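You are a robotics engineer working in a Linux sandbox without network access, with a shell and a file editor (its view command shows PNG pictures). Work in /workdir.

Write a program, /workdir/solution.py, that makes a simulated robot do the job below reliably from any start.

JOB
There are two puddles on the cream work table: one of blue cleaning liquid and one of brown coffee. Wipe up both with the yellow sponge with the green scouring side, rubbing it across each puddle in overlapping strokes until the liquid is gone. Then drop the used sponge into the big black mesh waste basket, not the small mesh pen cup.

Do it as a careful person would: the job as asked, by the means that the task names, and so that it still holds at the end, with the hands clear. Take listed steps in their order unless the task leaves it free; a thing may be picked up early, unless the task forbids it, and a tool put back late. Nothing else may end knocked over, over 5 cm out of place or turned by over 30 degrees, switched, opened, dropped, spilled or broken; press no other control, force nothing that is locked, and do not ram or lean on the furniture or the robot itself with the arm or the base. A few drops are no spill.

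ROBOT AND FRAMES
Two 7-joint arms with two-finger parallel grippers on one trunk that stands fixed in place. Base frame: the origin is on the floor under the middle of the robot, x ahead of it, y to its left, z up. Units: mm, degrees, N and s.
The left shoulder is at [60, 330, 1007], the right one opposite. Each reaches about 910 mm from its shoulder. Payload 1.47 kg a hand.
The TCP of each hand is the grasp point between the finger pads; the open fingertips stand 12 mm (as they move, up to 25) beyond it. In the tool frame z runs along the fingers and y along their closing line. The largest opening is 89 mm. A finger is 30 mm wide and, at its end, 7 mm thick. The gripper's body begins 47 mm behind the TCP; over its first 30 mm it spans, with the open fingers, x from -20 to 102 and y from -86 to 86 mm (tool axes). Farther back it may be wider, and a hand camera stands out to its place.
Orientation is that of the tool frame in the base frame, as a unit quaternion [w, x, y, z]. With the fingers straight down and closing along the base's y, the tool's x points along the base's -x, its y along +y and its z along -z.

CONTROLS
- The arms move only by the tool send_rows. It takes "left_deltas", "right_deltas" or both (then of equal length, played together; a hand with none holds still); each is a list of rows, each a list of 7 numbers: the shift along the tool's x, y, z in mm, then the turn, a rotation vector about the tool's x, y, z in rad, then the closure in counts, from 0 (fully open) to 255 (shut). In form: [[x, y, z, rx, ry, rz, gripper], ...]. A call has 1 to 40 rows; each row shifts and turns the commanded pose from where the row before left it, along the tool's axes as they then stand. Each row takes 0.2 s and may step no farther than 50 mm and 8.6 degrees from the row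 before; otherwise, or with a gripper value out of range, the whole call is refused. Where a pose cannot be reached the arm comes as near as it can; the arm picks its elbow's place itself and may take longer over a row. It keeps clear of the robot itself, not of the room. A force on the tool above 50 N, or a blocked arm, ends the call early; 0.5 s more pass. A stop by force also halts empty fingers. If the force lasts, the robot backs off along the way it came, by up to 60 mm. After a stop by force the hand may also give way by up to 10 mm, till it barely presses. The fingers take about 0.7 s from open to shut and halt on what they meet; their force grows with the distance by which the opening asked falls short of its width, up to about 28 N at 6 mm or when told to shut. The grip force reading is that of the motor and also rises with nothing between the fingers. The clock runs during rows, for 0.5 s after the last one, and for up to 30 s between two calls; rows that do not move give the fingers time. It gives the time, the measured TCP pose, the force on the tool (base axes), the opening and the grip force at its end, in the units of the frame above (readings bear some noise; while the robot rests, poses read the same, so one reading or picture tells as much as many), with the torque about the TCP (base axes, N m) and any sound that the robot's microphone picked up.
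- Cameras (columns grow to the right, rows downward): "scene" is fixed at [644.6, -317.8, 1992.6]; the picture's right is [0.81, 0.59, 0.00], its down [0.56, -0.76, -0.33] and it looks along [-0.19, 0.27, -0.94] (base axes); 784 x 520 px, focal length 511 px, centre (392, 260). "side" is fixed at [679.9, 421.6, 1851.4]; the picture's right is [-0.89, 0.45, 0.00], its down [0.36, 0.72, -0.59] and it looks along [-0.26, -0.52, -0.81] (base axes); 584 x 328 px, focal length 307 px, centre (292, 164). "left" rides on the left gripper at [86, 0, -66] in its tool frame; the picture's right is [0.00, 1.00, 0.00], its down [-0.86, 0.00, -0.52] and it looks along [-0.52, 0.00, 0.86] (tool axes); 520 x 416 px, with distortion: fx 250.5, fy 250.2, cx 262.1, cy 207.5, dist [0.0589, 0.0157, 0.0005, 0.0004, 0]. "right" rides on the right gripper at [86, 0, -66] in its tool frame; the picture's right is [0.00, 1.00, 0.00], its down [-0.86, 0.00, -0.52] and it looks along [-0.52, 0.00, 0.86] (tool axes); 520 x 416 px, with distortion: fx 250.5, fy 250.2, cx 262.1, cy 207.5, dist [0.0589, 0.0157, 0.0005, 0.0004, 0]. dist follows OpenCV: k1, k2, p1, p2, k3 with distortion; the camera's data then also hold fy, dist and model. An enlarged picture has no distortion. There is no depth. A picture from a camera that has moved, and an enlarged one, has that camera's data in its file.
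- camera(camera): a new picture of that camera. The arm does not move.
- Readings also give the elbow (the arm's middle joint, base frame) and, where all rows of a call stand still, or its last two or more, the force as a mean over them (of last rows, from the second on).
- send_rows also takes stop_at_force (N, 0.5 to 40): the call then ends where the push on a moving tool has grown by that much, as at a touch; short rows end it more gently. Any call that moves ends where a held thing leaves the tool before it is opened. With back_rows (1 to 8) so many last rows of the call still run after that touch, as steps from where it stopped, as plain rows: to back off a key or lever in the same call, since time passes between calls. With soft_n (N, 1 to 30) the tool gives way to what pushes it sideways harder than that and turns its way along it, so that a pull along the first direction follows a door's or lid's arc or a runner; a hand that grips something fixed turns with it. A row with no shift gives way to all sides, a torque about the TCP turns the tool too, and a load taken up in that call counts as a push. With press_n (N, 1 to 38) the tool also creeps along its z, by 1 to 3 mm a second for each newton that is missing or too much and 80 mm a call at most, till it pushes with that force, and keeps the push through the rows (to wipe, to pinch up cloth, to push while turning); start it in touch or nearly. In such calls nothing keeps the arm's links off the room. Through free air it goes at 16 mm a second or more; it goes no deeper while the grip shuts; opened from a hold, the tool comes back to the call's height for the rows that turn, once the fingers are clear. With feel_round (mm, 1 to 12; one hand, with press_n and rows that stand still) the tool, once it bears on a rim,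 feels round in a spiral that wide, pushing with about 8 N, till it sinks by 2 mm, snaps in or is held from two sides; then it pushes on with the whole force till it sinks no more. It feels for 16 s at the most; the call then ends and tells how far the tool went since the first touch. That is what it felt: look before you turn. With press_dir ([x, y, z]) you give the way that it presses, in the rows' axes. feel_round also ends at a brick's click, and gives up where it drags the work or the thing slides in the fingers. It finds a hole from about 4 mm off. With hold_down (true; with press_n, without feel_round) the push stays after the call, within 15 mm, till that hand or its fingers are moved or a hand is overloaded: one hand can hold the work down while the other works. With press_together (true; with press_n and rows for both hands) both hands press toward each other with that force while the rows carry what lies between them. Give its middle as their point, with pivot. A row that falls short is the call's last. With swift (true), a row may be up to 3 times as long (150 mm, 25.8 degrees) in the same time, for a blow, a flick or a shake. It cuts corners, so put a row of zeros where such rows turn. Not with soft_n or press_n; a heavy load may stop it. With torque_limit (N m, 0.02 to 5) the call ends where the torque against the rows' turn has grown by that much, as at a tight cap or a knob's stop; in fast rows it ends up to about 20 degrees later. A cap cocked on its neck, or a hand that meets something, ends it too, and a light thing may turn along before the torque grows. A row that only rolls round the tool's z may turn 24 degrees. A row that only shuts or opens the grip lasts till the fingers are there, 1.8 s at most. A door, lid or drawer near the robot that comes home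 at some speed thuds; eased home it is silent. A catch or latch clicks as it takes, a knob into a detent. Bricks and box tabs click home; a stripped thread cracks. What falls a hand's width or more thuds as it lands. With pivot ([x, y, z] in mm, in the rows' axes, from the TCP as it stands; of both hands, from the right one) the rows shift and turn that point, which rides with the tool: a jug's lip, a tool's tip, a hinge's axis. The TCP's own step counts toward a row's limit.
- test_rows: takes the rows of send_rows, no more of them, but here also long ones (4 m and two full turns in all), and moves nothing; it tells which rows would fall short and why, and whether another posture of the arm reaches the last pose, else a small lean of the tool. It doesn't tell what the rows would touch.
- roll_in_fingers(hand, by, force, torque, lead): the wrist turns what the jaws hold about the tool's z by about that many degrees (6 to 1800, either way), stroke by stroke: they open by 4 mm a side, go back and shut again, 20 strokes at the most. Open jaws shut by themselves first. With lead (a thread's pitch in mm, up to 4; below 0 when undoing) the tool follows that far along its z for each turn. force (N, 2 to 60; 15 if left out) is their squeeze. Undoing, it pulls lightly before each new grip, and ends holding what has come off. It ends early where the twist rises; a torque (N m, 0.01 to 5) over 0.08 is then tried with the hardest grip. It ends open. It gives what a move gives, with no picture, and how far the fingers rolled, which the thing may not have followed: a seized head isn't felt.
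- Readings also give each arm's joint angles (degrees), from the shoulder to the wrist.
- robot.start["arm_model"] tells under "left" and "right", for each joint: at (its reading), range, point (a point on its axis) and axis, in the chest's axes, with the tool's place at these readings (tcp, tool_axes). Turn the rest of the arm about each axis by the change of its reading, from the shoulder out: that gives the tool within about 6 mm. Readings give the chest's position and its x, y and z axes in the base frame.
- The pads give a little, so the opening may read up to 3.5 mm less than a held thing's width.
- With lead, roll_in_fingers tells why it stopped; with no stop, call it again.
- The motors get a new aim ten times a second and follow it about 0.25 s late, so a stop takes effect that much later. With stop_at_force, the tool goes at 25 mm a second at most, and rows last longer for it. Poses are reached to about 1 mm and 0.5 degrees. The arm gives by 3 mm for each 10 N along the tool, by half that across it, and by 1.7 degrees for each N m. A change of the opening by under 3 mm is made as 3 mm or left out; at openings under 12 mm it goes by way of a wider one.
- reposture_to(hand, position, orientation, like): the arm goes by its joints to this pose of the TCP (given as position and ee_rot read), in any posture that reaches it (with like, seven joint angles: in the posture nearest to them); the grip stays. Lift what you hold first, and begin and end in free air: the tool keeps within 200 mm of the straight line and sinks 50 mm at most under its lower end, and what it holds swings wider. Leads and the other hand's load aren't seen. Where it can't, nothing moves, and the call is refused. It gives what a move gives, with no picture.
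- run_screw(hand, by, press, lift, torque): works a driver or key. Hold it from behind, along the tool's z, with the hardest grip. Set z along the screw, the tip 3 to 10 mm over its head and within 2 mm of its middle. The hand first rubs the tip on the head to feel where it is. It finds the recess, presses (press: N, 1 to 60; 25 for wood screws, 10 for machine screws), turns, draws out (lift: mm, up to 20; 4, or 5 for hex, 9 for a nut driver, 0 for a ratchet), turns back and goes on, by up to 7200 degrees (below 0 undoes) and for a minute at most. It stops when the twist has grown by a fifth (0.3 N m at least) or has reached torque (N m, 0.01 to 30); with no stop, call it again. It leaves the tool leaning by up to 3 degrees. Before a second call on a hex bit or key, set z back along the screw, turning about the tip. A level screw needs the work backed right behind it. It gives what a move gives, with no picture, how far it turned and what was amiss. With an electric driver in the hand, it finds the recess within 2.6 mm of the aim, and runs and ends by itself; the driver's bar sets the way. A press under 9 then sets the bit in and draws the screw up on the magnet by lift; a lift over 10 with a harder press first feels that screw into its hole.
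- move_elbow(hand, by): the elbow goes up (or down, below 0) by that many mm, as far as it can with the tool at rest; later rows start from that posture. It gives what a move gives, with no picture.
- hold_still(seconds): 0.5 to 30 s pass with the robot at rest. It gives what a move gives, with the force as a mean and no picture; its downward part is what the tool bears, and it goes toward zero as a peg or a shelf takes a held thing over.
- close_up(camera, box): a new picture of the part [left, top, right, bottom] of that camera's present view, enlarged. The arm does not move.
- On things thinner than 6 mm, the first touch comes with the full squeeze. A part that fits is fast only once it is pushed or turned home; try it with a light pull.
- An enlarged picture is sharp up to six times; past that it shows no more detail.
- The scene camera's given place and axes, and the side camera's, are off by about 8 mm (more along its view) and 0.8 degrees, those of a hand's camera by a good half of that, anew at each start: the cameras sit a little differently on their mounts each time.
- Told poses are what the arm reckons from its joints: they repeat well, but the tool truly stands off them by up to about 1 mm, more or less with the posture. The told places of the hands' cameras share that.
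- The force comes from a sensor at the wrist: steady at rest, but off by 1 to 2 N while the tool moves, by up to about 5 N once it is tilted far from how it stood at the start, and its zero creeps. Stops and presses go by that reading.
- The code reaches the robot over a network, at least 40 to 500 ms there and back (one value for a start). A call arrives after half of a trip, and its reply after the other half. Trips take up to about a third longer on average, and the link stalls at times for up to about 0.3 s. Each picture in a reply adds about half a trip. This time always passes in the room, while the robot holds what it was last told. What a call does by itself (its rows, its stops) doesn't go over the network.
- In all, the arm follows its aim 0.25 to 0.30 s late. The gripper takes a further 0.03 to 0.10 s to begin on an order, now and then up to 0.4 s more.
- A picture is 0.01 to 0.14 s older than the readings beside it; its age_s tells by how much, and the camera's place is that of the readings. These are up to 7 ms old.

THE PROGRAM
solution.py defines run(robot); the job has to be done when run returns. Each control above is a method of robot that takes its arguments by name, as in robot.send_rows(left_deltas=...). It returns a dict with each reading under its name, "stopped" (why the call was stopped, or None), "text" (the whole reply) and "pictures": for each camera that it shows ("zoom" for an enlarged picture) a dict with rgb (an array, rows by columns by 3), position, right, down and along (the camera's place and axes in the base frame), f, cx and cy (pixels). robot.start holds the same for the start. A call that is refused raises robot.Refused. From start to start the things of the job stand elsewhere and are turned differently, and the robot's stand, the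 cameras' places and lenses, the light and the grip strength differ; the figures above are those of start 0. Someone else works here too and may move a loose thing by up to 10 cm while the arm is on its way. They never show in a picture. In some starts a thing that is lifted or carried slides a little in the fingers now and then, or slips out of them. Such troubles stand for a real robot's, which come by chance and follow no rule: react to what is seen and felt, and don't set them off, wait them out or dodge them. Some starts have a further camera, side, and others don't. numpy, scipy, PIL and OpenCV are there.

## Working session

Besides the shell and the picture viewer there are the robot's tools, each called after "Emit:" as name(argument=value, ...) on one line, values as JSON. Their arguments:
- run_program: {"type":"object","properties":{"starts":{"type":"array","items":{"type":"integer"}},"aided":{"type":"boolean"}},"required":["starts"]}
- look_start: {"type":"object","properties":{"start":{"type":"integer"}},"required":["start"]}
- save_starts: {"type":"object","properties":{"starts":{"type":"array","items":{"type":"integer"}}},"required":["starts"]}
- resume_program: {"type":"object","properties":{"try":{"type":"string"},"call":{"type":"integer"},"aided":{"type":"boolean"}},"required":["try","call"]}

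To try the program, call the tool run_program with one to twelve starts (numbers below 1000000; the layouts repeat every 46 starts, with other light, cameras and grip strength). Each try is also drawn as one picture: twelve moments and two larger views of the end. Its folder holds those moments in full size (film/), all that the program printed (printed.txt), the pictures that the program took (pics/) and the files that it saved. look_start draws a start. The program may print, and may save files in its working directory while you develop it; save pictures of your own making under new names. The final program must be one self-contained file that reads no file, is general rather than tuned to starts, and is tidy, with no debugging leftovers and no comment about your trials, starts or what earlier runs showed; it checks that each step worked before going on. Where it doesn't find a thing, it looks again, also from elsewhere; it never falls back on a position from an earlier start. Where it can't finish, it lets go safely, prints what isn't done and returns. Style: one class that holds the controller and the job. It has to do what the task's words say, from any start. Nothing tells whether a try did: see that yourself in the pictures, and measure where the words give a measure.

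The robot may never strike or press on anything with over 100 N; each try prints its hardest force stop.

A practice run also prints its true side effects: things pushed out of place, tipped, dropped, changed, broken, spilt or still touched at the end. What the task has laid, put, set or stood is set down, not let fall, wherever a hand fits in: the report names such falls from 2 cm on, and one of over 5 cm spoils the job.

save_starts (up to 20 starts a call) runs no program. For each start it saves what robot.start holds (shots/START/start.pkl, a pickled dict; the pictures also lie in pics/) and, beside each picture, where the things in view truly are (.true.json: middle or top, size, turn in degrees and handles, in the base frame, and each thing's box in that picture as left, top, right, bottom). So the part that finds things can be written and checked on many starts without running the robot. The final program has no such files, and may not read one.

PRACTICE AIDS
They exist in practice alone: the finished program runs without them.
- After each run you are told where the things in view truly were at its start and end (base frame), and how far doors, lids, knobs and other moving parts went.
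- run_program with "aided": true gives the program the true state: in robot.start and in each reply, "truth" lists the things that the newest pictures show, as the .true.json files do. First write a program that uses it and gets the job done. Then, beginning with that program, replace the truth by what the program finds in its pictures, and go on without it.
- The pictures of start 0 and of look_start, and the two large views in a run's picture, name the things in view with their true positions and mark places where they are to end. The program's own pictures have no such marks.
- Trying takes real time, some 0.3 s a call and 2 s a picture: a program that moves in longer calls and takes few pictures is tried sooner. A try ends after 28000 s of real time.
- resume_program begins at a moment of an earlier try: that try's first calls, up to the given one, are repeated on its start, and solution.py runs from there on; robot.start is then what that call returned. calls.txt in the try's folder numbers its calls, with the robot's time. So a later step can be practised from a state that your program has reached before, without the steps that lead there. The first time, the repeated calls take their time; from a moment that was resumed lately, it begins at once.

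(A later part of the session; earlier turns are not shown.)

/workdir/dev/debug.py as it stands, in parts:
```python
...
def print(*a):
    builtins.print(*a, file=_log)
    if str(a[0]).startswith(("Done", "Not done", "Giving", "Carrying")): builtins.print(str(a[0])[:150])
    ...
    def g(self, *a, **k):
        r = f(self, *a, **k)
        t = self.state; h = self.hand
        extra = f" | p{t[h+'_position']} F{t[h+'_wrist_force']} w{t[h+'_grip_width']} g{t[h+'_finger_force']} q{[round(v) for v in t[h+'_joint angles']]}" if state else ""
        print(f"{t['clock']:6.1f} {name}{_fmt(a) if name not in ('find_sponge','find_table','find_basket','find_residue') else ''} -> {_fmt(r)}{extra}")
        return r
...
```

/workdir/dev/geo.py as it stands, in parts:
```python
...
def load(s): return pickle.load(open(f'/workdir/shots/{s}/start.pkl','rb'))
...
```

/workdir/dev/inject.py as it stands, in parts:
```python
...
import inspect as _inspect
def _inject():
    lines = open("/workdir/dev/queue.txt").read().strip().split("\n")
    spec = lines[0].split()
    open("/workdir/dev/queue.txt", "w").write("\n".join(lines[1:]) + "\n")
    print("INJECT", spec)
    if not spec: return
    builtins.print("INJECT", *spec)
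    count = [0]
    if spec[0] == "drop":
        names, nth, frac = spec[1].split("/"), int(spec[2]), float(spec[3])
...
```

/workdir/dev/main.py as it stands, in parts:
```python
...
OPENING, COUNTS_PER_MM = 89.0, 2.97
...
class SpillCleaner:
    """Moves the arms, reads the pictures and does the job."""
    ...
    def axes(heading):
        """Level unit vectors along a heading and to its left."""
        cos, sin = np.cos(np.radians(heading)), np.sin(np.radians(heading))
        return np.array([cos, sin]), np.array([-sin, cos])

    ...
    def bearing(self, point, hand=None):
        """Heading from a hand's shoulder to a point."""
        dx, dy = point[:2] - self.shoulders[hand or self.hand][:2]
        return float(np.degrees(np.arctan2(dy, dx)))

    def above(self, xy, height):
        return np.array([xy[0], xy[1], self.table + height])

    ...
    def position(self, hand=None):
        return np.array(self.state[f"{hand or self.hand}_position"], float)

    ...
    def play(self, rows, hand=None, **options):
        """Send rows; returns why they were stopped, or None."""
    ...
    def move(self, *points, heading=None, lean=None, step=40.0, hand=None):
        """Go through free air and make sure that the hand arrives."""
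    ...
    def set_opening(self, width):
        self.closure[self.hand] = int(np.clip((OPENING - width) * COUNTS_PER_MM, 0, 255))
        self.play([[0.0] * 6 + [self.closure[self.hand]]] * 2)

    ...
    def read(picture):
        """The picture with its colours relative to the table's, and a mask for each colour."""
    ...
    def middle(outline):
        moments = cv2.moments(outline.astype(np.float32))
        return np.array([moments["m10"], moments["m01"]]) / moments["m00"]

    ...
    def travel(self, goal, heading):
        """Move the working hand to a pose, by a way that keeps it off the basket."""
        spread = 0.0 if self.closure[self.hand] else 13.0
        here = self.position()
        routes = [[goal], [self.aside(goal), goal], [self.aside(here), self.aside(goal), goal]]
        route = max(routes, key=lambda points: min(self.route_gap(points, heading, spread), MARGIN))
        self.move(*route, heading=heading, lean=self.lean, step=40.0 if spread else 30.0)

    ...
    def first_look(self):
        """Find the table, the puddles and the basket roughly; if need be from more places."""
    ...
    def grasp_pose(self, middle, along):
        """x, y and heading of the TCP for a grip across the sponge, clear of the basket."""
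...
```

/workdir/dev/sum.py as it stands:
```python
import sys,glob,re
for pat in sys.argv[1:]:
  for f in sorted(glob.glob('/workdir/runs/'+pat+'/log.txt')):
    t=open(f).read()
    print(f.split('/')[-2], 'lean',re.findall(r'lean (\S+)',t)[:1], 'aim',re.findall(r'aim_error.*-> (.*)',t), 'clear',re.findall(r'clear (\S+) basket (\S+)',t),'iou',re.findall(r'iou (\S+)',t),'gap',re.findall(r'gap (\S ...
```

Emit:
run_program(starts=[98,99,100,101,102,103,104,105])

```text
start 98: the program ran to its end; ended at 141 s after 79 calls; force stops 0; side effects: none; picture: runs/009_start98/film.png
truly, at the start (base frame, mm): sponge middle [553.0, 122.0, 863.0]; waste paper basket middle [640.0, -300.0, 992.0], turned -90.0 degrees
truly, at the end (base frame, mm): sponge middle [643.0, -299.0, 867.0]; waste paper basket middle [640.0, -300.0, 992.0], turned -90.0 degrees; red fine liner middle [807.0, -115.0, 917.0], turned -90.0 degrees; blue fine liner middle [807.0, -143.0, 917.0], turned -90.0 degrees; hex key middle [769.0, 315.0, 849.0], turned -88.0 degrees
truly, parts that move: third right small parts cabinet drawer slides from 0 (shut) to 125 (open) mm: 0 at the start, 0 to 0 on the way, 0 at the end; second right small parts cabinet drawer slides from 0 (shut) to 125 (open) mm: 0 at the start, 0 to 0 on the way, 0 at the end; ink pad lid turns from 0 (shut) to 170 (open) degrees: -0 at the start, -0 to -0 on the way, -0 at the end; plot key slides from 0 (shut) to 3 (open) mm: -0 at the start, -0 to -0 on the way, -0 at the end; stop key slides from 0 (shut) to 3 (open) mm: -0 at the start, -0 to -0 on the way, -0 at the end; pen key slides from 0 (shut) to 3 (open) mm: -0 at the start, -0 to -0 on the way, -0 at the end; park key slides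 from 0 (shut) to 3 (open) mm: -0 at the start, -0 to -0 on the way, -0 at the end; bottom right small parts cabinet drawer slides from 0 (shut) to 125 (open) mm: 0 at the start, 0 to 0 on the way, 0 at the end
INJECT drop rub/travel/move 1 0.9
Carrying on after a setback: the held thing left the tool
Done.

start 99: the program ran to its end; ended at 130 s after 84 calls; force stops 0; side effects: none; picture: runs/009_start99/film.png
truly, at the start (base frame, mm): sponge middle [545.0, 155.0, 863.0]; waste paper basket middle [538.0, -237.0, 992.0], turned -2.0 degrees
truly, at the end (base frame, mm): sponge middle [573.0, -264.0, 867.0]; waste paper basket middle [538.0, -237.0, 992.0], turned -2.0 degrees; red fine liner middle [707.0, -65.0, 917.0], turned -90.0 degrees; blue fine liner middle [707.0, -93.0, 917.0], turned -90.0 degrees; hex key middle [669.0, 365.0, 849.0], turned -88.0 degrees
truly, parts that move: second right small parts cabinet drawer slides from 0 (shut) to 125 (open) mm: 0 at the start, 0 to 0 on the way, 0 at the end; ink pad lid turns from 0 (shut) to 170 (open) degrees: -0 at the start, -0 to -0 on the way, -0 at the end; third right small parts cabinet drawer slides from 0 (shut) to 125 (open) mm: 0 at the start, 0 to 0 on the way, 0 at the end; bottom right small parts cabinet drawer slides from 0 (shut) to 125 (open) mm: 0 at the start, 0 to 0 on the way, 0 at the end; plot key slides from 0 (shut) to 3 (open) mm: -0 at the start, -0 to -0 on the way, -0 at the end; stop key slides from 0 (shut) to 3 (open) mm: -0 at the start, -0 to -0 on the way, -0 at the end; pen key slides from 0 (shut) to 3 (open) mm: -0 at the start, -0 to -0 on the way, -0 at the end; park key slides from 0 (shut) to 3 (open) mm: -0 at the start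, -0 to -0 on the way, -0 at the end
INJECT drop discard/move 2 0.35
Carrying on after a setback: the held thing left the tool
Done.

start 100: the program ran to its end; ended at 106 s after 70 calls; force stops 0; side effects: none; picture: runs/009_start100/film.png
truly, at the start (base frame, mm): sponge middle [440.0, 73.0, 863.0]; waste paper basket middle [540.0, -200.0, 992.0], turned -90.0 degrees
truly, at the end (base frame, mm): sponge middle [546.0, -203.0, 867.0]; waste paper basket middle [540.0, -200.0, 992.0], turned -90.0 degrees; red fine liner middle [707.0, -15.0, 917.0], turned -90.0 degrees; blue fine liner middle [707.0, -43.0, 917.0], turned -90.0 degrees; top right small parts cabinet drawer middle [935.0, 404.0, 1095.0], slid to 0.0 (shut 0.0, open 125.0); hex key middle [669.0, 415.0, 849.0], turned -88.0 degrees; pen stand middle [705.0, -85.0, 879.0], turned -90.0 degrees
truly, parts that move: top right small parts cabinet drawer slides from 0 (shut) to 125 (open) mm: 0 at the start, 0 to 0 on the way, 0 at the end; second right small parts cabinet drawer slides from 0 (shut) to 125 (open) mm: 0 at the start, 0 to 0 on the way, 0 at the end; top third small parts cabinet drawer slides from 0 (shut) to 125 (open) mm: 0 at the start, 0 to 0 on the way, 0 at the end; plot key slides from 0 (shut) to 3 (open) mm: -0 at the start, -0 to -0 on the way, -0 at the end; ink pad lid turns from 0 (shut) to 170 (open) degrees: -0 at the start, -0 to -0 on the way, -0 at the end; stop key slides from 0 (shut) to 3 (open) mm: -0 at the start, -0 to -0 on the way, -0 at the end; pen key slides from 0 (shut) to 3 (open) mm: -0 at the start, -0 to -0 on the way, -0 at the end; park key slides from 0 (shut) to 3 (open) mm: -0 at the start, -0 to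 -0 on the way, -0 at the end
INJECT stale 2 -30 90 25
Done.

start 101: the program ran to its end; ended at 105 s after 70 calls; force stops 0; side effects: none; picture: runs/009_start101/film.png
truly, at the start (base frame, mm): sponge middle [503.0, 343.0, 863.0]; waste paper basket middle [540.0, -250.0, 992.0], turned -90.0 degrees
truly, at the end (base frame, mm): sponge middle [500.0, -247.0, 867.0]; waste paper basket middle [541.0, -250.0, 992.0], turned -90.0 degrees; red fine liner middle [707.0, -65.0, 917.0], turned -90.0 degrees; blue fine liner middle [707.0, -93.0, 917.0], turned -90.0 degrees; top right small parts cabinet drawer middle [935.0, 354.0, 1095.0], slid to 0.0 (shut 0.0, open 125.0); hex key middle [669.0, 365.0, 849.0], turned -88.0 degrees; second right small parts cabinet drawer middle [935.0, 354.0, 1022.0], slid to 0.0 (shut 0.0, open 125.0)
truly, parts that move: top right small parts cabinet drawer slides from 0 (shut) to 125 (open) mm: 0 at the start, 0 to 0 on the way, 0 at the end; second right small parts cabinet drawer slides from 0 (shut) to 125 (open) mm: 0 at the start, 0 to 0 on the way, 0 at the end; top third small parts cabinet drawer slides from 0 (shut) to 125 (open) mm: 0 at the start, 0 to 0 on the way, 0 at the end; third right small parts cabinet drawer slides from 0 (shut) to 125 (open) mm: 0 at the start, 0 to 0 on the way, 0 at the end; bottom right small parts cabinet drawer slides from 0 (shut) to 125 (open) mm: 0 at the start, 0 to 0 on the way, 0 at the end; third third small parts cabinet drawer slides from 0 (shut) to 125 (open) mm: 0 at the start, 0 to 0 on the way, 0 at the end; second third small parts cabinet drawer slides from 0 (shut) to 125 (open) mm: 0 at the start, 0 to 0 on the way, 0 at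 the end; bottom third small parts cabinet drawer slides from 0 (shut) to 125 (open) mm: 0 at the start, 0 to 0 on the way, 0 at the end
INJECT stale 2 45 0 0
Done.

start 102: the program ran to its end; ended at 128 s after 83 calls; force stops 0; side effects: none; picture: runs/009_start102/film.png
truly, at the start (base frame, mm): sponge middle [646.0, 276.0, 863.0]; waste paper basket middle [640.0, -250.0, 992.0], turned -90.0 degrees
truly, at the end (base frame, mm): sponge middle [646.0, -254.0, 867.0]; waste paper basket middle [640.0, -250.0, 992.0], turned -90.0 degrees; red fine liner middle [807.0, -65.0, 917.0], turned -90.0 degrees; blue fine liner middle [807.0, -93.0, 917.0], turned -90.0 degrees; top right small parts cabinet drawer middle [1035.0, 354.0, 1095.0], slid to 0.0 (shut 0.0, open 125.0); hex key middle [769.0, 365.0, 849.0], turned -88.0 degrees; second right small parts cabinet drawer middle [1035.0, 354.0, 1022.0], slid to 0.0 (shut 0.0, open 125.0)
truly, parts that move: top right small parts cabinet drawer slides from 0 (shut) to 125 (open) mm: 0 at the start, 0 to 0 on the way, 0 at the end; second right small parts cabinet drawer slides from 0 (shut) to 125 (open) mm: 0 at the start, 0 to 0 on the way, 0 at the end; top third small parts cabinet drawer slides from 0 (shut) to 125 (open) mm: 0 at the start, 0 to 0 on the way, 0 at the end; third right small parts cabinet drawer slides from 0 (shut) to 125 (open) mm: 0 at the start, 0 to 0 on the way, 0 at the end; second third small parts cabinet drawer slides from 0 (shut) to 125 (open) mm: 0 at the start, 0 to 0 on the way, 0 at the end; bottom right small parts cabinet drawer slides from 0 (shut) to 125 (open) mm: 0 at the start, 0 to 0 on the way, 0 at the end; bottom third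 small parts cabinet drawer slides from 0 (shut) to 125 (open) mm: 0 at the start, 0 to 0 on the way, 0 at the end; plot key slides from 0 (shut) to 3 (open) mm: -0 at the start, -0 to -0 on the way, -0 at the end
INJECT drop discard/move 1 0.9
Carrying on after a setback: the held thing left the tool
Done.

start 103: the program ran to its end; ended at 112 s after 74 calls; force stops 0; side effects: none; picture: runs/009_start103/film.png
truly, at the start (base frame, mm): sponge middle [634.0, 168.0, 863.0]; waste paper basket middle [590.0, -250.0, 992.0], turned -90.0 degrees
truly, at the end (base frame, mm): sponge middle [597.0, -255.0, 867.0]; waste paper basket middle [590.0, -250.0, 992.0], turned -90.0 degrees; red fine liner middle [757.0, -65.0, 917.0], turned -90.0 degrees; blue fine liner middle [757.0, -93.0, 917.0], turned -90.0 degrees; top right small parts cabinet drawer middle [985.0, 354.0, 1095.0], slid to 0.0 (shut 0.0, open 125.0); hex key middle [719.0, 365.0, 849.0], turned -88.0 degrees; pen stand middle [755.0, -135.0, 879.0], turned -90.0 degrees
truly, parts that move: top right small parts cabinet drawer slides from 0 (shut) to 125 (open) mm: 0 at the start, 0 to 0 on the way, 0 at the end; second right small parts cabinet drawer slides from 0 (shut) to 125 (open) mm: 0 at the start, 0 to 0 on the way, 0 at the end; ink pad lid turns from 0 (shut) to 170 (open) degrees: -0 at the start, -0 to -0 on the way, -0 at the end; third right small parts cabinet drawer slides from 0 (shut) to 125 (open) mm: 0 at the start, 0 to 0 on the way, 0 at the end; bottom right small parts cabinet drawer slides from 0 (shut) to 125 (open) mm: 0 at the start, 0 to 0 on the way, 0 at the end; plot key slides from 0 (shut) to 3 (open) mm: -0 at the start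, -0 to -0 on the way, -0 at the end; stop key slides from 0 (shut) to 3 (open) mm: -0 at the start, -0 to -0 on the way, -0 at the end; pen key slides from 0 (shut) to 3 (open) mm: -0 at the start, -0 to -0 on the way, -0 at the end
INJECT drop take_sponge/rise_to/move 1 1.0
Carrying on after a setback: the held thing left the tool
Done.

start 104: the program ran to its end; ended at 109 s after 75 calls; force stops 0; side effects: none; picture: runs/009_start104/film.png
truly, at the start (base frame, mm): sponge middle [531.0, 203.0, 863.0]; waste paper basket middle [567.0, -156.0, 992.0], turned 175.0 degrees
truly, at the end (base frame, mm): sponge middle [575.0, -180.0, 867.0]; waste paper basket middle [567.0, -156.0, 992.0], turned 175.0 degrees; red fine liner middle [757.0, -15.0, 917.0], turned -90.0 degrees; blue fine liner middle [757.0, -43.0, 917.0], turned -90.0 degrees; top right small parts cabinet drawer middle [985.0, 404.0, 1095.0], slid to 0.0 (shut 0.0, open 125.0); hex key middle [719.0, 415.0, 849.0], turned -88.0 degrees; second right small parts cabinet drawer middle [985.0, 404.0, 1022.0], slid to 0.0 (shut 0.0, open 125.0)
truly, parts that move: top right small parts cabinet drawer slides from 0 (shut) to 125 (open) mm: 0 at the start, 0 to 0 on the way, 0 at the end; second right small parts cabinet drawer slides from 0 (shut) to 125 (open) mm: 0 at the start, 0 to 0 on the way, 0 at the end; top third small parts cabinet drawer slides from 0 (shut) to 125 (open) mm: 0 at the start, 0 to 0 on the way, 0 at the end; third right small parts cabinet drawer slides from 0 (shut) to 125 (open) mm: 0 at the start, 0 to 0 on the way, 0 at the end; plot key slides from 0 (shut) to 3 (open) mm: -0 at the start, -0 to -0 on the way, -0 at the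 end; ink pad lid turns from 0 (shut) to 170 (open) degrees: -0 at the start, -0 to -0 on the way, -0 at the end; stop key slides from 0 (shut) to 3 (open) mm: -0 at the start, -0 to -0 on the way, -0 at the end; pen key slides from 0 (shut) to 3 (open) mm: -0 at the start, -0 to -0 on the way, -0 at the end
INJECT drop inspect/travel/move 1 1.0
Carrying on after a setback: the held thing left the tool
Done.

start 105: the program ran to its end; ended at 115 s after 80 calls; force stops 0; side effects: none; picture: runs/009_start105/film.png
truly, at the start (base frame, mm): sponge middle [515.0, 86.0, 863.0]; waste paper basket middle [563.0, -274.0, 992.0], turned -173.0 degrees
truly, at the end (base frame, mm): sponge middle [561.0, -274.0, 867.0]; waste paper basket middle [563.0, -274.0, 992.0], turned -173.0 degrees; red fine liner middle [757.0, -115.0, 917.0], turned -90.0 degrees; blue fine liner middle [757.0, -143.0, 917.0], turned -90.0 degrees; top right small parts cabinet drawer middle [985.0, 304.0, 1095.0], slid to 0.0 (shut 0.0, open 125.0); hex key middle [719.0, 315.0, 849.0], turned -88.0 degrees; second right small parts cabinet drawer middle [985.0, 304.0, 1022.0], slid to 0.0 (shut 0.0, open 125.0)
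truly, parts that move: top right small parts cabinet drawer slides from 0 (shut) to 125 (open) mm: 0 at the start, 0 to 0 on the way, 0 at the end; second right small parts cabinet drawer slides from 0 (shut) to 125 (open) mm: 0 at the start, 0 to 0 on the way, 0 at the end; top third small parts cabinet drawer slides from 0 (shut) to 125 (open) mm: 0 at the start, 0 to 0 on the way, 0 at the end; second third small parts cabinet drawer slides from 0 (shut) to 125 (open) mm: 0 at the start, 0 to 0 on the way, 0 at the end; third right small parts cabinet drawer slides from 0 (shut) to 125 (open) mm: 0 at the start, 0 to 0 on the way, 0 at the end; ink pad lid turns from 0 (shut) to 170 (open) degrees: -0 at the start, -0 to -0 on the way, -0 at the end; plot key slides from 0 (shut) to 3 (open) mm: -0 at the start, -0 to -0 on the way, -0 at the end; stop key slides from 0 (shut) to 3 (open) mm: -0 at the start, -0 to -0 on the way, -0 at the end
INJECT drop rub/travel/move 2 0.9 silent
Carrying on after a setback: the sponge has left the fingers
Done.
```

```bash
cd /workdir && python dev/sum.py '009_*' | cut -c1-420; grep -A22 DROPPED runs/009_start99/log.txt | cut -c1-170; grep -B3 -A16 "aim_error" runs/009_start101/log.txt | head -24| cut -c1-170
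```

```text
009_start100 lean ['25.0'] aim ['(5.9, 7.8, 0.1)', '(0.8, 6.9, 0.2)', '(0.7, 0.9, 0.1)'] clear [('34', '41'), ('38', '233')] iou ['0.955', '0.969', '0.937'] gap ['9.0', '9.1'] g ['6.3'] res ['[]', '[]'] ["INJECT ['stale', '2', '-30', '90', '25']"]
009_start101 lean ['25.0'] aim ['(1.9, 0.2, 2.2)', '(6.2, 4.5, 0.3)', '(1.7, 0.9, 0.5)'] clear [('30', '39'), ('35', '242')] iou ['0.963', '0.970', '0.932'] gap ['7.9', '9.6'] g ['6.2'] res ['[]', '[]'] ["INJECT ['stale', '2', '45', '0', '0']"]
009_start102 lean ['30.0'] aim ['(2.1, 2.5, 0.1)', '(3.3, 0.1, 0.9)', '(0.2, 2.4, 0.1)', '(1.7, 0.7, 0.2)'] clear [('29', '43'), ('37', '242')] iou ['0.956', '0.955', '0.936', '0.919', '0.950'] gap ['9.0', '9.1'] g ['6.7', '6.6'] res ['[]', '[]'] ["INJECT ['drop', 'discard/move', '1', '0.9']", 'WIDTH 93.3 88.8 want 39.2 0.0', 'DROPPED at [ 707.6  138.2 1199.3]', 'Carrying on after a setback: the held thing left the t
009_start103 lean ['25.0'] aim ['(3.5, 3.0, 0.9)', '(1.3, 0.0, 0.1)', '(0.0, 2.0, 0.9)', '(0.8, 0.8, 0.1)'] clear [('33', '40'), ('32', '242')] iou ['0.991', '0.983', '0.963'] gap ['7.6', '7.5'] g ['6.7'] res ['[]', '[]'] ["INJECT ['drop', 'take_sponge/rise_to/move', '1', '1.0']", 'WIDTH 30.2 88.7 want 40.9 0.1', 'DROPPED at [635.1 169.6 929.3]', 'Carrying on after a setback: the held thing left the tool']
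009_start104 lean ['25.0'] aim ['(2.4, 1.0, 0.3)', '(1.7, 0.7, 0.2)', '(0.4, 2.0, 0.8)', '(0.8, 0.2, 0.4)'] clear [('13', '18'), ('39', '186')] iou ['0.977', '0.976', '0.962', '0.985'] gap ['6.9', '6.2'] g ['6.1', '6.9'] res ['[]', '[]'] ["INJECT ['drop', 'inspect/travel/move', '1', '1.0']", 'WIDTH 79.5 88.8 want 40.9 0.1', 'DROPPED at [ 592.7  246.9 1001.9]', 'Carrying on after a setback: the held thing left the too
009_start105 lean ['25.0'] aim ['(3.3, 2.5, 0.2)', '(1.9, 1.1, 0.3)', '(3.6, 0.7, 0.4)', '(2.1, 2.8, 0.0)'] clear [('28', '28'), ('30', '229'), ('30', '229')] iou ['0.962', '0.957', '0.987', '0.969'] gap ['6.3', '6.6'] g ['6.3', '6.3'] res ['[]', '[]'] ["INJECT ['drop', 'rub/travel/move', '2', '0.9', 'silent']", 'WIDTH 59.9 88.8 want 40.9 0.0', 'DROPPED at [659.1 135.5 931.2]', 'Carrying on after a setback: the spong
009_start98 lean ['30.0'] aim ['(4.9, 0.1, 0.1)', '(1.8, 1.2, 0.6)', '(3.1, 5.9, 0.3)', '(0.6, 0.4, 1.3)'] clear [('34', '49'), ('34', '49'), ('34', '251')] iou ['0.980', '0.989', '0.975', '0.943'] gap ['8.5', '8.6'] g ['6.3', '6.2'] res ['[]', '[]'] ["INJECT ['drop', 'rub/travel/move', '1', '0.9']", 'WIDTH 42.2 88.7 want 40.9 0.0', 'DROPPED at [630.5  67.7 931.2]', 'Carrying on after a setback: the held thing left t
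009_start99 lean ['25.0'] aim ['(1.6, 1.1, 0.1)', '(1.7, 0.1, 0.2)', '(1.1, 2.2, 1.0)', '(0.3, 0.0, 0.3)'] clear [('30', '31'), ('33', '232')] iou ['0.972', '0.981', '0.956', '0.915', '0.956'] gap ['8.0', '7.8'] g ['6.6', '6.5'] res ['[]', '[]'] ["INJECT ['drop', 'discard/move', '2', '0.35']", 'WIDTH 96.6 88.7 want 40.9 0.0', 'DROPPED at [ 569.6   -7.4 1227.4]', 'Carrying on after a setback: the held thing left the t
   DROPPED at [ 569.6   -7.4 1227.4]
Carrying on after a setback: the held thing left the tool
  98.2 find_basket -> [ 531.1 -238.6]
  98.2 shows_sponge_in_basket({..}, [ 2.1 -5. ]) -> False
  98.2 shows_sponge_in_basket({..}, [-6.2  1.6]) -> False
  98.2 shows_sponge_in_basket({..}, [-8.  11.2]) -> False
 101.1 set_opening(89.0) -> None | p[569.6, -7.4, 1227.4] F[-0.4, 0.7, 0.2] w88.7 g0.1 q[21, 1, 9, 90, 17, 52, -27]
 101.1 find_basket -> [ 531.1 -238.6]
 101.1 find_sponge -> ([602.8 -10.9], 129.5, 62.4)
 104.9 travel([602.3 -12.8 987.7], -50.5) -> None | p[601.7, -12.7, 986.5] F[0.1, 0.6, 0.0] w88.7 g0.0 q[22, 17, 9, 101, 9, 39, -26]
 104.9 find_sponge -> ([605.3 -13.5], 128.6, 63.5)
 104.9 aim_error([605.3 -13.5], 128.6) -> (1.1, 2.2, 1.0)
 109.4 feel_down(34.6, 4.0, 5.0) -> False | p[603.0, -10.1, 881.8] F[-0.7, 0.5, 0.1] w88.7 g0.1 q[22, 25, 10, 108, 11, 24, -30]
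 109.4 find_sponge -> ([605.7 -13.4], 129.0, 64.9)
 109.4 aim_error([605.7 -13.4], 129.0) -> (0.3, 0.0, 0.3)
 111.3 set_opening(40.8) -> None | p[604.0, -10.3, 885.6] F[-1.1, 1.4, 4.3] w41.5 g7.1 q[22, 24, 10, 108, 11, 24, -30]
   in hand: area 24210 iou 0.915 g 6.5
 112.5 take_sponge() -> None | p[603.6, -10.4, 929.2] F[-0.2, 0.9, 0.1] w40.9 g6.5 q[21, 21, 10, 106, 10, 31, -29]
 112.5 find_basket -> [ 532.4 -239.4]
 112.5 drop_pose() -> ([ 522.8 -227.9 1227.7], -50.3, 40)
 116.2 travel([600.6 129.  987.7], -20.4) -> None | p[601.1, 129.7, 987.8] F[-0.1, 0.4, 0.2] w40.9 g6.0 q[21, 4, 0, 118, 1, 33, -1]
   in hand: area 23427 iou 0.956 g 6.0
 116.2 grip_is_sound() -> True
  14.4 find_sponge -> ([490.4 342.6], 22.5, 54.6)
  17.7 travel([541. 345. 984.], 22.5) -> None | p[540.6, 344.5, 984.4] F[-0.4, 0.2, 1.6] w88.8 g0.1 q[4, -13, -2, 136, -18, 35, 36]
  17.7 find_sponge -> ([501.1 346.5], 20.2, 63.9)
  17.7 aim_error([546.1 346.5], 20.2) -> (1.9, 0.2, 2.2)
  21.7 feel_down(34.6, 4.0, 5.0) -> False | p[542.9, 345.6, 878.5] F[-0.6, 0.2, 1.7] w88.8 g0.1 q[0, -1, -2, 142, -29, 17, 45]
  24.1 feel_down(-2.8, 3.0, 2.0) -> True | p[543.4, 344.8, 865.5] F[0.0, -0.3, 2.0] w88.8 g0.1 q[0, 1, -3, 143, -32, 14, 47]
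  25.1 find_sponge -> None
  26.5 find_basket -> [ 546.4 -243.2]
  26.5 find_sponge -> None
  26.5 find_sponge -> ([488.7 336. ], 19.9, 53.5)
  28.7 travel([494.2 338.6 988.3], 19.9) -> None | p[494.4, 339.4, 988.1] F[-0.4, 0.1, 1.4] w88.8 g0.1 q[3, -23, -1, 144, -17, 36, 33]
  28.7 find_sponge -> ([502.5 347.1], 20.2, 62.7)
  28.7 aim_error([502.5 347.1], 20.2) -> (6.2, 4.5, 0.3)
  32.7 feel_down(34.6, 4.0, 5.0) -> False | p[498.6, 344.7, 882.3] F[-0.3, 0.1, 1.7] w88.8 g0.1 q[-3, -9, 1, 151, -28, 16, 43]
  32.7 find_sponge -> ([503.7 347.5], 20.4, 62.5)
  32.7 aim_error([503.7 347.5], 20.4) -> (1.7, 0.9, 0.5)
  34.7 set_opening(40.8) -> None | p[499.5, 344.5, 885.3] F[-1.8, -0.4, 5.9] w42.1 g8.4 q[-3, -10, 1, 151, -28, 16, 43]
  35.8 take_sponge() -> None | p[499.0, 344.4, 930.2] F[-0.5, 0.0, 1.1] w41.2 g6.2 q[0, -16, 0, 149, -20, 25, 36]
  35.8 find_basket -> [ 546.4 -243.2]
   plan heading -71 bearing -31 n 90 clear 30 basket 39
  40.3 travel([541.4 107.4 933.3], -71.0) -> None | p[540.8, 107.3, 934.4] F[0.8, 0.1, 0.2] w41.2 g6.9 q[37, 4, -18, 123, 33, 41, -75]
   in hand: area 23028 iou 0.963 g 6.9
  40.3 grip_is_sound() -> True
  43.3 feel_down(31.6, 2.0, 4.0) -> True | p[541.3, 108.2, 891.0] F[0.7, 0.4, 1.0] w41.2 g6.5 q[36, 9, -17, 125, 39, 36, -81]
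```

View /workdir/runs/009_start99/film.png

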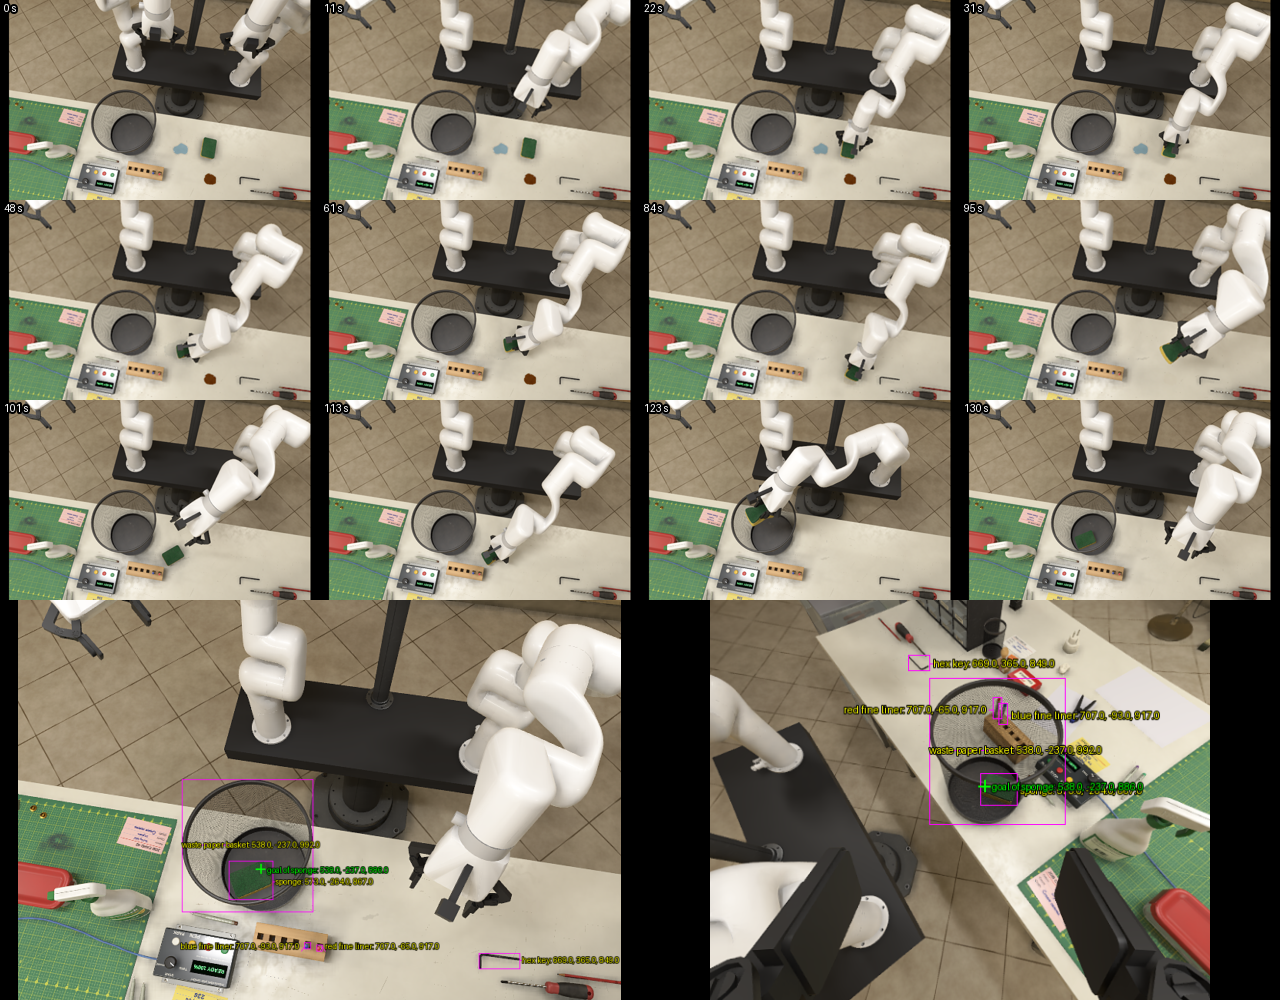

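Emit:
save_starts(starts=[138,139,140,141,142,143,144,145,146,147,148,149,150,151,152,153,154,155,156,157])

```text
shots/138: start.pkl, pics/000_scene.true.json, pics/000_right.true.json, pics/000_left.true.json, pics/000_side.true.json
shots/139: start.pkl, pics/000_scene.true.json, pics/000_right.true.json, pics/000_left.true.json, pics/000_side.true.json
shots/140: start.pkl, pics/000_scene.true.json, pics/000_right.true.json, pics/000_left.true.json, pics/000_side.true.json
shots/141: start.pkl, pics/000_scene.true.json, pics/000_right.true.json, pics/000_left.true.json, pics/000_side.true.json
shots/142: start.pkl, pics/000_scene.true.json, pics/000_right.true.json, pics/000_left.true.json, pics/000_side.true.json
shots/143: start.pkl, pics/000_scene.true.json, pics/000_right.true.json, pics/000_left.true.json, pics/000_side.true.json
shots/144: start.pkl, pics/000_scene.true.json, pics/000_right.true.json, pics/000_left.true.json, pics/000_side.true.json
shots/145: start.pkl, pics/000_scene.true.json, pics/000_right.true.json, pics/000_left.true.json, pics/000_side.true.json
shots/146: start.pkl, pics/000_scene.true.json, pics/000_right.true.json, pics/000_left.true.json, pics/000_side.true.json
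shots/147: start.pkl, pics/000_scene.true.json, pics/000_right.true.json, pics/000_left.true.json, pics/000_side.true.json
shots/148: start.pkl, pics/000_scene.true.json, pics/000_right.true.json, pics/000_left.true.json, pics/000_side.true.json
shots/149: start.pkl, pics/000_scene.true.json, pics/000_right.true.json, pics/000_left.true.json, pics/000_side.true.json
shots/150: start.pkl, pics/000_scene.true.json, pics/000_right.true.json, pics/000_left.true.json, pics/000_side.true.json
shots/151: start.pkl, pics/000_scene.true.json, pics/000_right.true.json, pics/000_left.true.json, pics/000_side.true.json
shots/152: start.pkl, pics/000_scene.true.json, pics/000_right.true.json, pics/000_left.true.json, pics/000_side.true.json
start 153: the simulator could not run this start; take another
shots/154: start.pkl, pics/000_scene.true.json, pics/000_right.true.json, pics/000_left.true.json, pics/000_side.true.json
shots/155: start.pkl, pics/000_scene.true.json, pics/000_right.true.json, pics/000_left.true.json, pics/000_side.true.json
shots/156: start.pkl, pics/000_scene.true.json, pics/000_right.true.json, pics/000_left.true.json, pics/000_side.true.json
shots/157: start.pkl, pics/000_scene.true.json, pics/000_right.true.json, pics/000_left.true.json, pics/000_side.true.json
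```

Emit:
save_starts(starts=[184,185,186,187,188,189,190,191,192,193,194,195,196,197,198,199,200,201,202,203])

```text
shots/184: start.pkl, pics/000_scene.true.json, pics/000_right.true.json, pics/000_left.true.json, pics/000_side.true.json
shots/185: start.pkl, pics/000_scene.true.json, pics/000_right.true.json, pics/000_left.true.json, pics/000_side.true.json
shots/186: start.pkl, pics/000_scene.true.json, pics/000_right.true.json, pics/000_left.true.json, pics/000_side.true.json
shots/187: start.pkl, pics/000_scene.true.json, pics/000_right.true.json, pics/000_left.true.json, pics/000_side.true.json
shots/188: start.pkl, pics/000_scene.true.json, pics/000_right.true.json, pics/000_left.true.json, pics/000_side.true.json
shots/189: start.pkl, pics/000_scene.true.json, pics/000_right.true.json, pics/000_left.true.json, pics/000_side.true.json
shots/190: start.pkl, pics/000_scene.true.json, pics/000_right.true.json, pics/000_left.true.json, pics/000_side.true.json
shots/191: start.pkl, pics/000_scene.true.json, pics/000_right.true.json, pics/000_left.true.json, pics/000_side.true.json
shots/192: start.pkl, pics/000_scene.true.json, pics/000_right.true.json, pics/000_left.true.json, pics/000_side.true.json
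shots/193: start.pkl, pics/000_scene.true.json, pics/000_right.true.json, pics/000_left.true.json, pics/000_side.true.json
shots/194: start.pkl, pics/000_scene.true.json, pics/000_right.true.json, pics/000_left.true.json, pics/000_side.true.json
shots/195: start.pkl, pics/000_scene.true.json, pics/000_right.true.json, pics/000_left.true.json, pics/000_side.true.json
shots/196: start.pkl, pics/000_scene.true.json, pics/000_right.true.json, pics/000_left.true.json, pics/000_side.true.json
shots/197: start.pkl, pics/000_scene.true.json, pics/000_right.true.json, pics/000_left.true.json, pics/000_side.true.json
shots/198: start.pkl, pics/000_scene.true.json, pics/000_right.true.json, pics/000_left.true.json, pics/000_side.true.json
shots/199: start.pkl, pics/000_scene.true.json, pics/000_right.true.json, pics/000_left.true.json, pics/000_side.true.json
shots/200: start.pkl, pics/000_scene.true.json, pics/000_right.true.json, pics/000_left.true.json, pics/000_side.true.json
shots/201: start.pkl, pics/000_scene.true.json, pics/000_right.true.json, pics/000_left.true.json, pics/000_side.true.json
shots/202: start.pkl, pics/000_scene.true.json, pics/000_right.true.json, pics/000_left.true.json, pics/000_side.true.json
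shots/203: start.pkl, pics/000_scene.true.json, pics/000_right.true.json, pics/000_left.true.json, pics/000_side.true.json
```

Emit:
save_starts(starts=[230,231,232,233,234,235,236,237,238,239,240,241,242,243,244,245,246,247,248,249])

```text
shots/230: start.pkl, pics/000_scene.true.json, pics/000_right.true.json, pics/000_left.true.json, pics/000_side.true.json
shots/231: start.pkl, pics/000_scene.true.json, pics/000_right.true.json, pics/000_left.true.json, pics/000_side.true.json
shots/232: start.pkl, pics/000_scene.true.json, pics/000_right.true.json, pics/000_left.true.json, pics/000_side.true.json
shots/233: start.pkl, pics/000_scene.true.json, pics/000_right.true.json, pics/000_left.true.json, pics/000_side.true.json
shots/234: start.pkl, pics/000_scene.true.json, pics/000_right.true.json, pics/000_left.true.json, pics/000_side.true.json
shots/235: start.pkl, pics/000_scene.true.json, pics/000_right.true.json, pics/000_left.true.json, pics/000_side.true.json
shots/236: start.pkl, pics/000_scene.true.json, pics/000_right.true.json, pics/000_left.true.json, pics/000_side.true.json
shots/237: start.pkl, pics/000_scene.true.json, pics/000_right.true.json, pics/000_left.true.json, pics/000_side.true.json
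shots/238: start.pkl, pics/000_scene.true.json, pics/000_right.true.json, pics/000_left.true.json, pics/000_side.true.json
shots/239: start.pkl, pics/000_scene.true.json, pics/000_right.true.json, pics/000_left.true.json, pics/000_side.true.json
shots/240: start.pkl, pics/000_scene.true.json, pics/000_right.true.json, pics/000_left.true.json, pics/000_side.true.json
shots/241: start.pkl, pics/000_scene.true.json, pics/000_right.true.json, pics/000_left.true.json, pics/000_side.true.json
shots/242: start.pkl, pics/000_scene.true.json, pics/000_right.true.json, pics/000_left.true.json, pics/000_side.true.json
shots/243: start.pkl, pics/000_scene.true.json, pics/000_right.true.json, pics/000_left.true.json, pics/000_side.true.json
shots/244: start.pkl, pics/000_scene.true.json, pics/000_right.true.json, pics/000_left.true.json, pics/000_side.true.json
shots/245: start.pkl, pics/000_scene.true.json, pics/000_right.true.json, pics/000_left.true.json, pics/000_side.true.json
shots/246: start.pkl, pics/000_scene.true.json, pics/000_right.true.json, pics/000_left.true.json, pics/000_side.true.json
shots/247: start.pkl, pics/000_scene.true.json, pics/000_right.true.json, pics/000_left.true.json, pics/000_side.true.json
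shots/248: start.pkl, pics/000_scene.true.json, pics/000_right.true.json, pics/000_left.true.json, pics/000_side.true.json
shots/249: start.pkl, pics/000_scene.true.json, pics/000_right.true.json, pics/000_left.true.json, pics/000_side.true.json
```

```bash
cd /workdir/dev && nproc && cat > t8.py <<'EOF'
import sys,glob,re,json,os,numpy as np
from multiprocessing import Pool
from geo import load,truth
from main import SpillCleaner as S
import cv2; cv2.setNumThreads(1)
ref={}
for f in glob.glob('/workdir/runs/0*/log.txt'):
    n=int(re.search(r'start(\d+)',f).group(1))%46
    m=re.search(r'survey.*?\[array\(\[(.*?)\]\), array\(\[(.*?)\]\)\]',open(f).read())
    if m: ref.setdefault(n,[]).append([[float(v) for v in g.split(',')] for g in m.groups()])
ref={k:np.mean(v,0) for k,v in ref.items()}
class Moved(Exception): pass
class R:
    def send_rows(s,**k): raise Moved()
def one(a):
    n,drop=a
    r=R(); r.start=load(n)
    r.start['pictures']={k:v for k,v in r.start['pictures'].items() if k not in drop}
    c=S(r)
    b=None
    for j in glob.glob(f'/workdir/shots/{n}/pics/*.true.json'):
        for o in json.load(open(j))['things']:
            if 'basket' in o['name']: b=np.array(o['centre'][:2])
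    try: c.first_look()
    except Moved:
        return n,drop,'MOVE',c.table,{k:v is not None for k,v in c.puddles.items()},c.basket
    e=[np.linalg.norm(c.middle(c.puddles[l])-ref[n%46][i]) for i,l in enumerate(('blue','coffee'))]
    return n,drop,'ok',c.table-847,round(e[0]),round(e[1]),round(np.linalg.norm(c.basket-b))
if __name__=='__main__':
    ns=sorted(int(os.path.basename(d)) for d in glob.glob('/workdir/shots/*') if os.path.exists(d+'/start.pkl'))
    print('without side', [n for n in ns if 'side' not in load(n)['pictures']])
    for drop in ((),('side',)):
        rs=Pool().map(one,[(n,drop) for n in ns])
        ok=np.array([r[3:] for r in rs if r[2]=='ok'],float)
        print(drop,len(ok),'of',len(rs),'table',ok[:,0].min(),ok[:,0].max(),'max err',ok[:,1:].max(0),'p90',np.percentile(ok[:,1:],90,axis=0))
        for r in rs:
            if r[2]!='ok' or abs(r[3])>30 or max(r[4:])>40: print(r)
EOF
time python t8.py
```

```text
2
without side []
() 79 of 79 table -17.0 21.0 max err [32. 34. 23.] p90 [21.  25.4 13. ]
('side',) 79 of 79 table -31.0 39.0 max err [33. 40. 36.] p90 [22.4 28.2 20.2]
(5, ('side',), 'ok', -31.0, 19, 25, 23)
(197, ('side',), 'ok', 37.0, 26, 32, 23)
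(234, ('side',), 'ok', 39.0, 24, 29, 27)
real	0m59.876s
user	1m47.080s
sys	0m8.446s
```

```bash
cd /workdir/dev && cat > t9.py <<'EOF'
import sys,glob,re,json,os,numpy as np
from geo import load,truth
from main import SpillCleaner as S
class R: pass
rng=np.random.default_rng(0)
tot=0;bad=0
for n in range(20):
    r=R(); r.start=load(n); c=S(r); c.table=847.
    T={}
    for j in glob.glob(f'/workdir/shots/{n}/pics/*.true.json'):
        for o in json.load(open(j))['things']: T[o['name']]=o
    c.basket=np.array(T['waste paper basket']['centre'][:2]); sp=np.array(T['sponge']['centre'][:2])
    k=np.array(T['sponge']['corners'])[:,:2]; e=max((k[1]-k[0],k[2]-k[1]),key=np.linalg.norm); ang=np.degrees(np.arctan2(e[1],e[0]))
    f=0;why=[]
    for i in range(150):
        p=sp+rng.uniform(30,100)*c.axes(rng.uniform(0,360))[0]; a=ang+rng.uniform(-30,30)
        try: c.grasp_pose(p,a)
        except RuntimeError: f+=1; why.append('basket' if np.linalg.norm(p-c.basket)<300 else 'reach')
    print(n,sp,round(ang),round(np.linalg.norm(sp-c.basket)),f,set(why)); tot+=150;bad+=f
print(bad/tot)
EOF
python t9.py
```

```text
0 [443.  40.] -95 280 3 {'basket'}
1 [549. 157.] -111 407 0 set()
2 [517. 398.] -167 652 0 set()
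3 [576. 214.] -128 511 0 set()
4 [509. -45.] 180 311 0 set()
5 [519. 430.] 115 684 0 set()
6 [553. 122.] -135 431 0 set()
7 [545. 155.] 176 391 0 set()
8 [440.  73.] -153 291 2 {'basket'}
9 [503. 343.] -160 594 0 set()
10 [646. 276.] 119 526 0 set()
11 [634. 168.] 101 420 0 set()
12 [531. 203.] 133 361 0 set()
13 [515.  86.] -104 363 0 set()
14 [542. 187.] 98 448 0 set()
15 [490. 267.] -131 537 0 set()
16 [471. 398.] -121 602 0 set()
17 [595. 290.] -153 590 0 set()
18 [455. 171.] -157 429 0 set()
19 [618. 278.] -177 529 0 set()
0.0016666666666666668
```

```bash
cd /workdir && python - <<'EOF'
s=open('dev/inject.py').read()
s=s.replace('''_inject()
''','''    if "noside" in spec:
        init = SpillCleaner.__init__
        def init3(self, robot):
            robot.start["pictures"].pop("side", None)
            init(self, robot)
        SpillCleaner.__init__ = init3
    if spec[0] == "blind":
        ft = SpillCleaner.find_table
        def ft3(self, *a):
            count[0] += 1
            return None if count[0] <= int(spec[1]) else ft(self, *a)
        SpillCleaner.find_table = ft3
    if spec[0] == "shift":
        gs = SpillCleaner.grip_is_sound
        def gs3(self):
            count[0] += 1
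            if count[0] == int(spec[1]):
                keep = self.closure[self.hand]
                self.set_opening(float(spec[2])); self.closure[self.hand] = keep
                self.play([[0.0] * 6 + [keep]] * 2)
            return gs(self)
        SpillCleaner.grip_is_sound = gs3
    if spec[0] == "short":
        ps = SpillCleaner.plan_strokes
        def ps3(self, wet):
            count[0] += 1
            h, p = ps(self, wet)
            return (h, p[:int(spec[1])]) if count[0] <= 2 else (h, p)
        SpillCleaner.plan_strokes = ps3
    if spec[0] == "giveup":
        def dp(self): raise RuntimeError("injected")
        SpillCleaner.drop_pose = dp
    if spec[0] == "tumble":
        rub = SpillCleaner.rub
        def rub3(self, wet):
            count[0] += 1
            if count[0] == int(spec[1]):
                xy = self.centre + [0.0, 30.0]
                self.travel(self.above(xy, 170.0), self.bearing(xy))
                keep = self.closure[self.hand]
                if spec[2] == "roll":
                    self.move(self.above(xy, 150.0), lean=65.0)
                    n = int(spec[3])
                    self.play([[0, 0, 0, 0, 0, 0.35, keep]] * n)
                    self.set_opening(OPENING)
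                    self.play([[0, 0, 0, 0, 0, -0.35, 0]] * n)
                self.move(self.above(xy, 170.0), lean=self.lean)
                self.set_opening(40.8)
                print("   DROPPED at", self.position())
                raise InterruptedError("injected tumble")
            return rub(self, wet)
        SpillCleaner.rub = rub3
_inject()
''') if 'noside' not in s else s
s=s.replace('def _inject():\n    if "noside"','XX')
open('dev/inject.py','w').write(s)
EOF
grep -n "_inject" dev/inject.py; cat dev/main.py dev/debug.py dev/inject.py > solution.py; python -c "import ast;ast.parse(open('solution.py').read())"
cat > dev/queue.txt <<'EOF'
blind 3 noside
blind 1 noside
tumble 2 roll 9 noside
tumble 2 roll 5
shift 2 59 noside
short 9 noside
short 22
giveup
EOF
```

```text
4:def _inject():
91:_inject()
```

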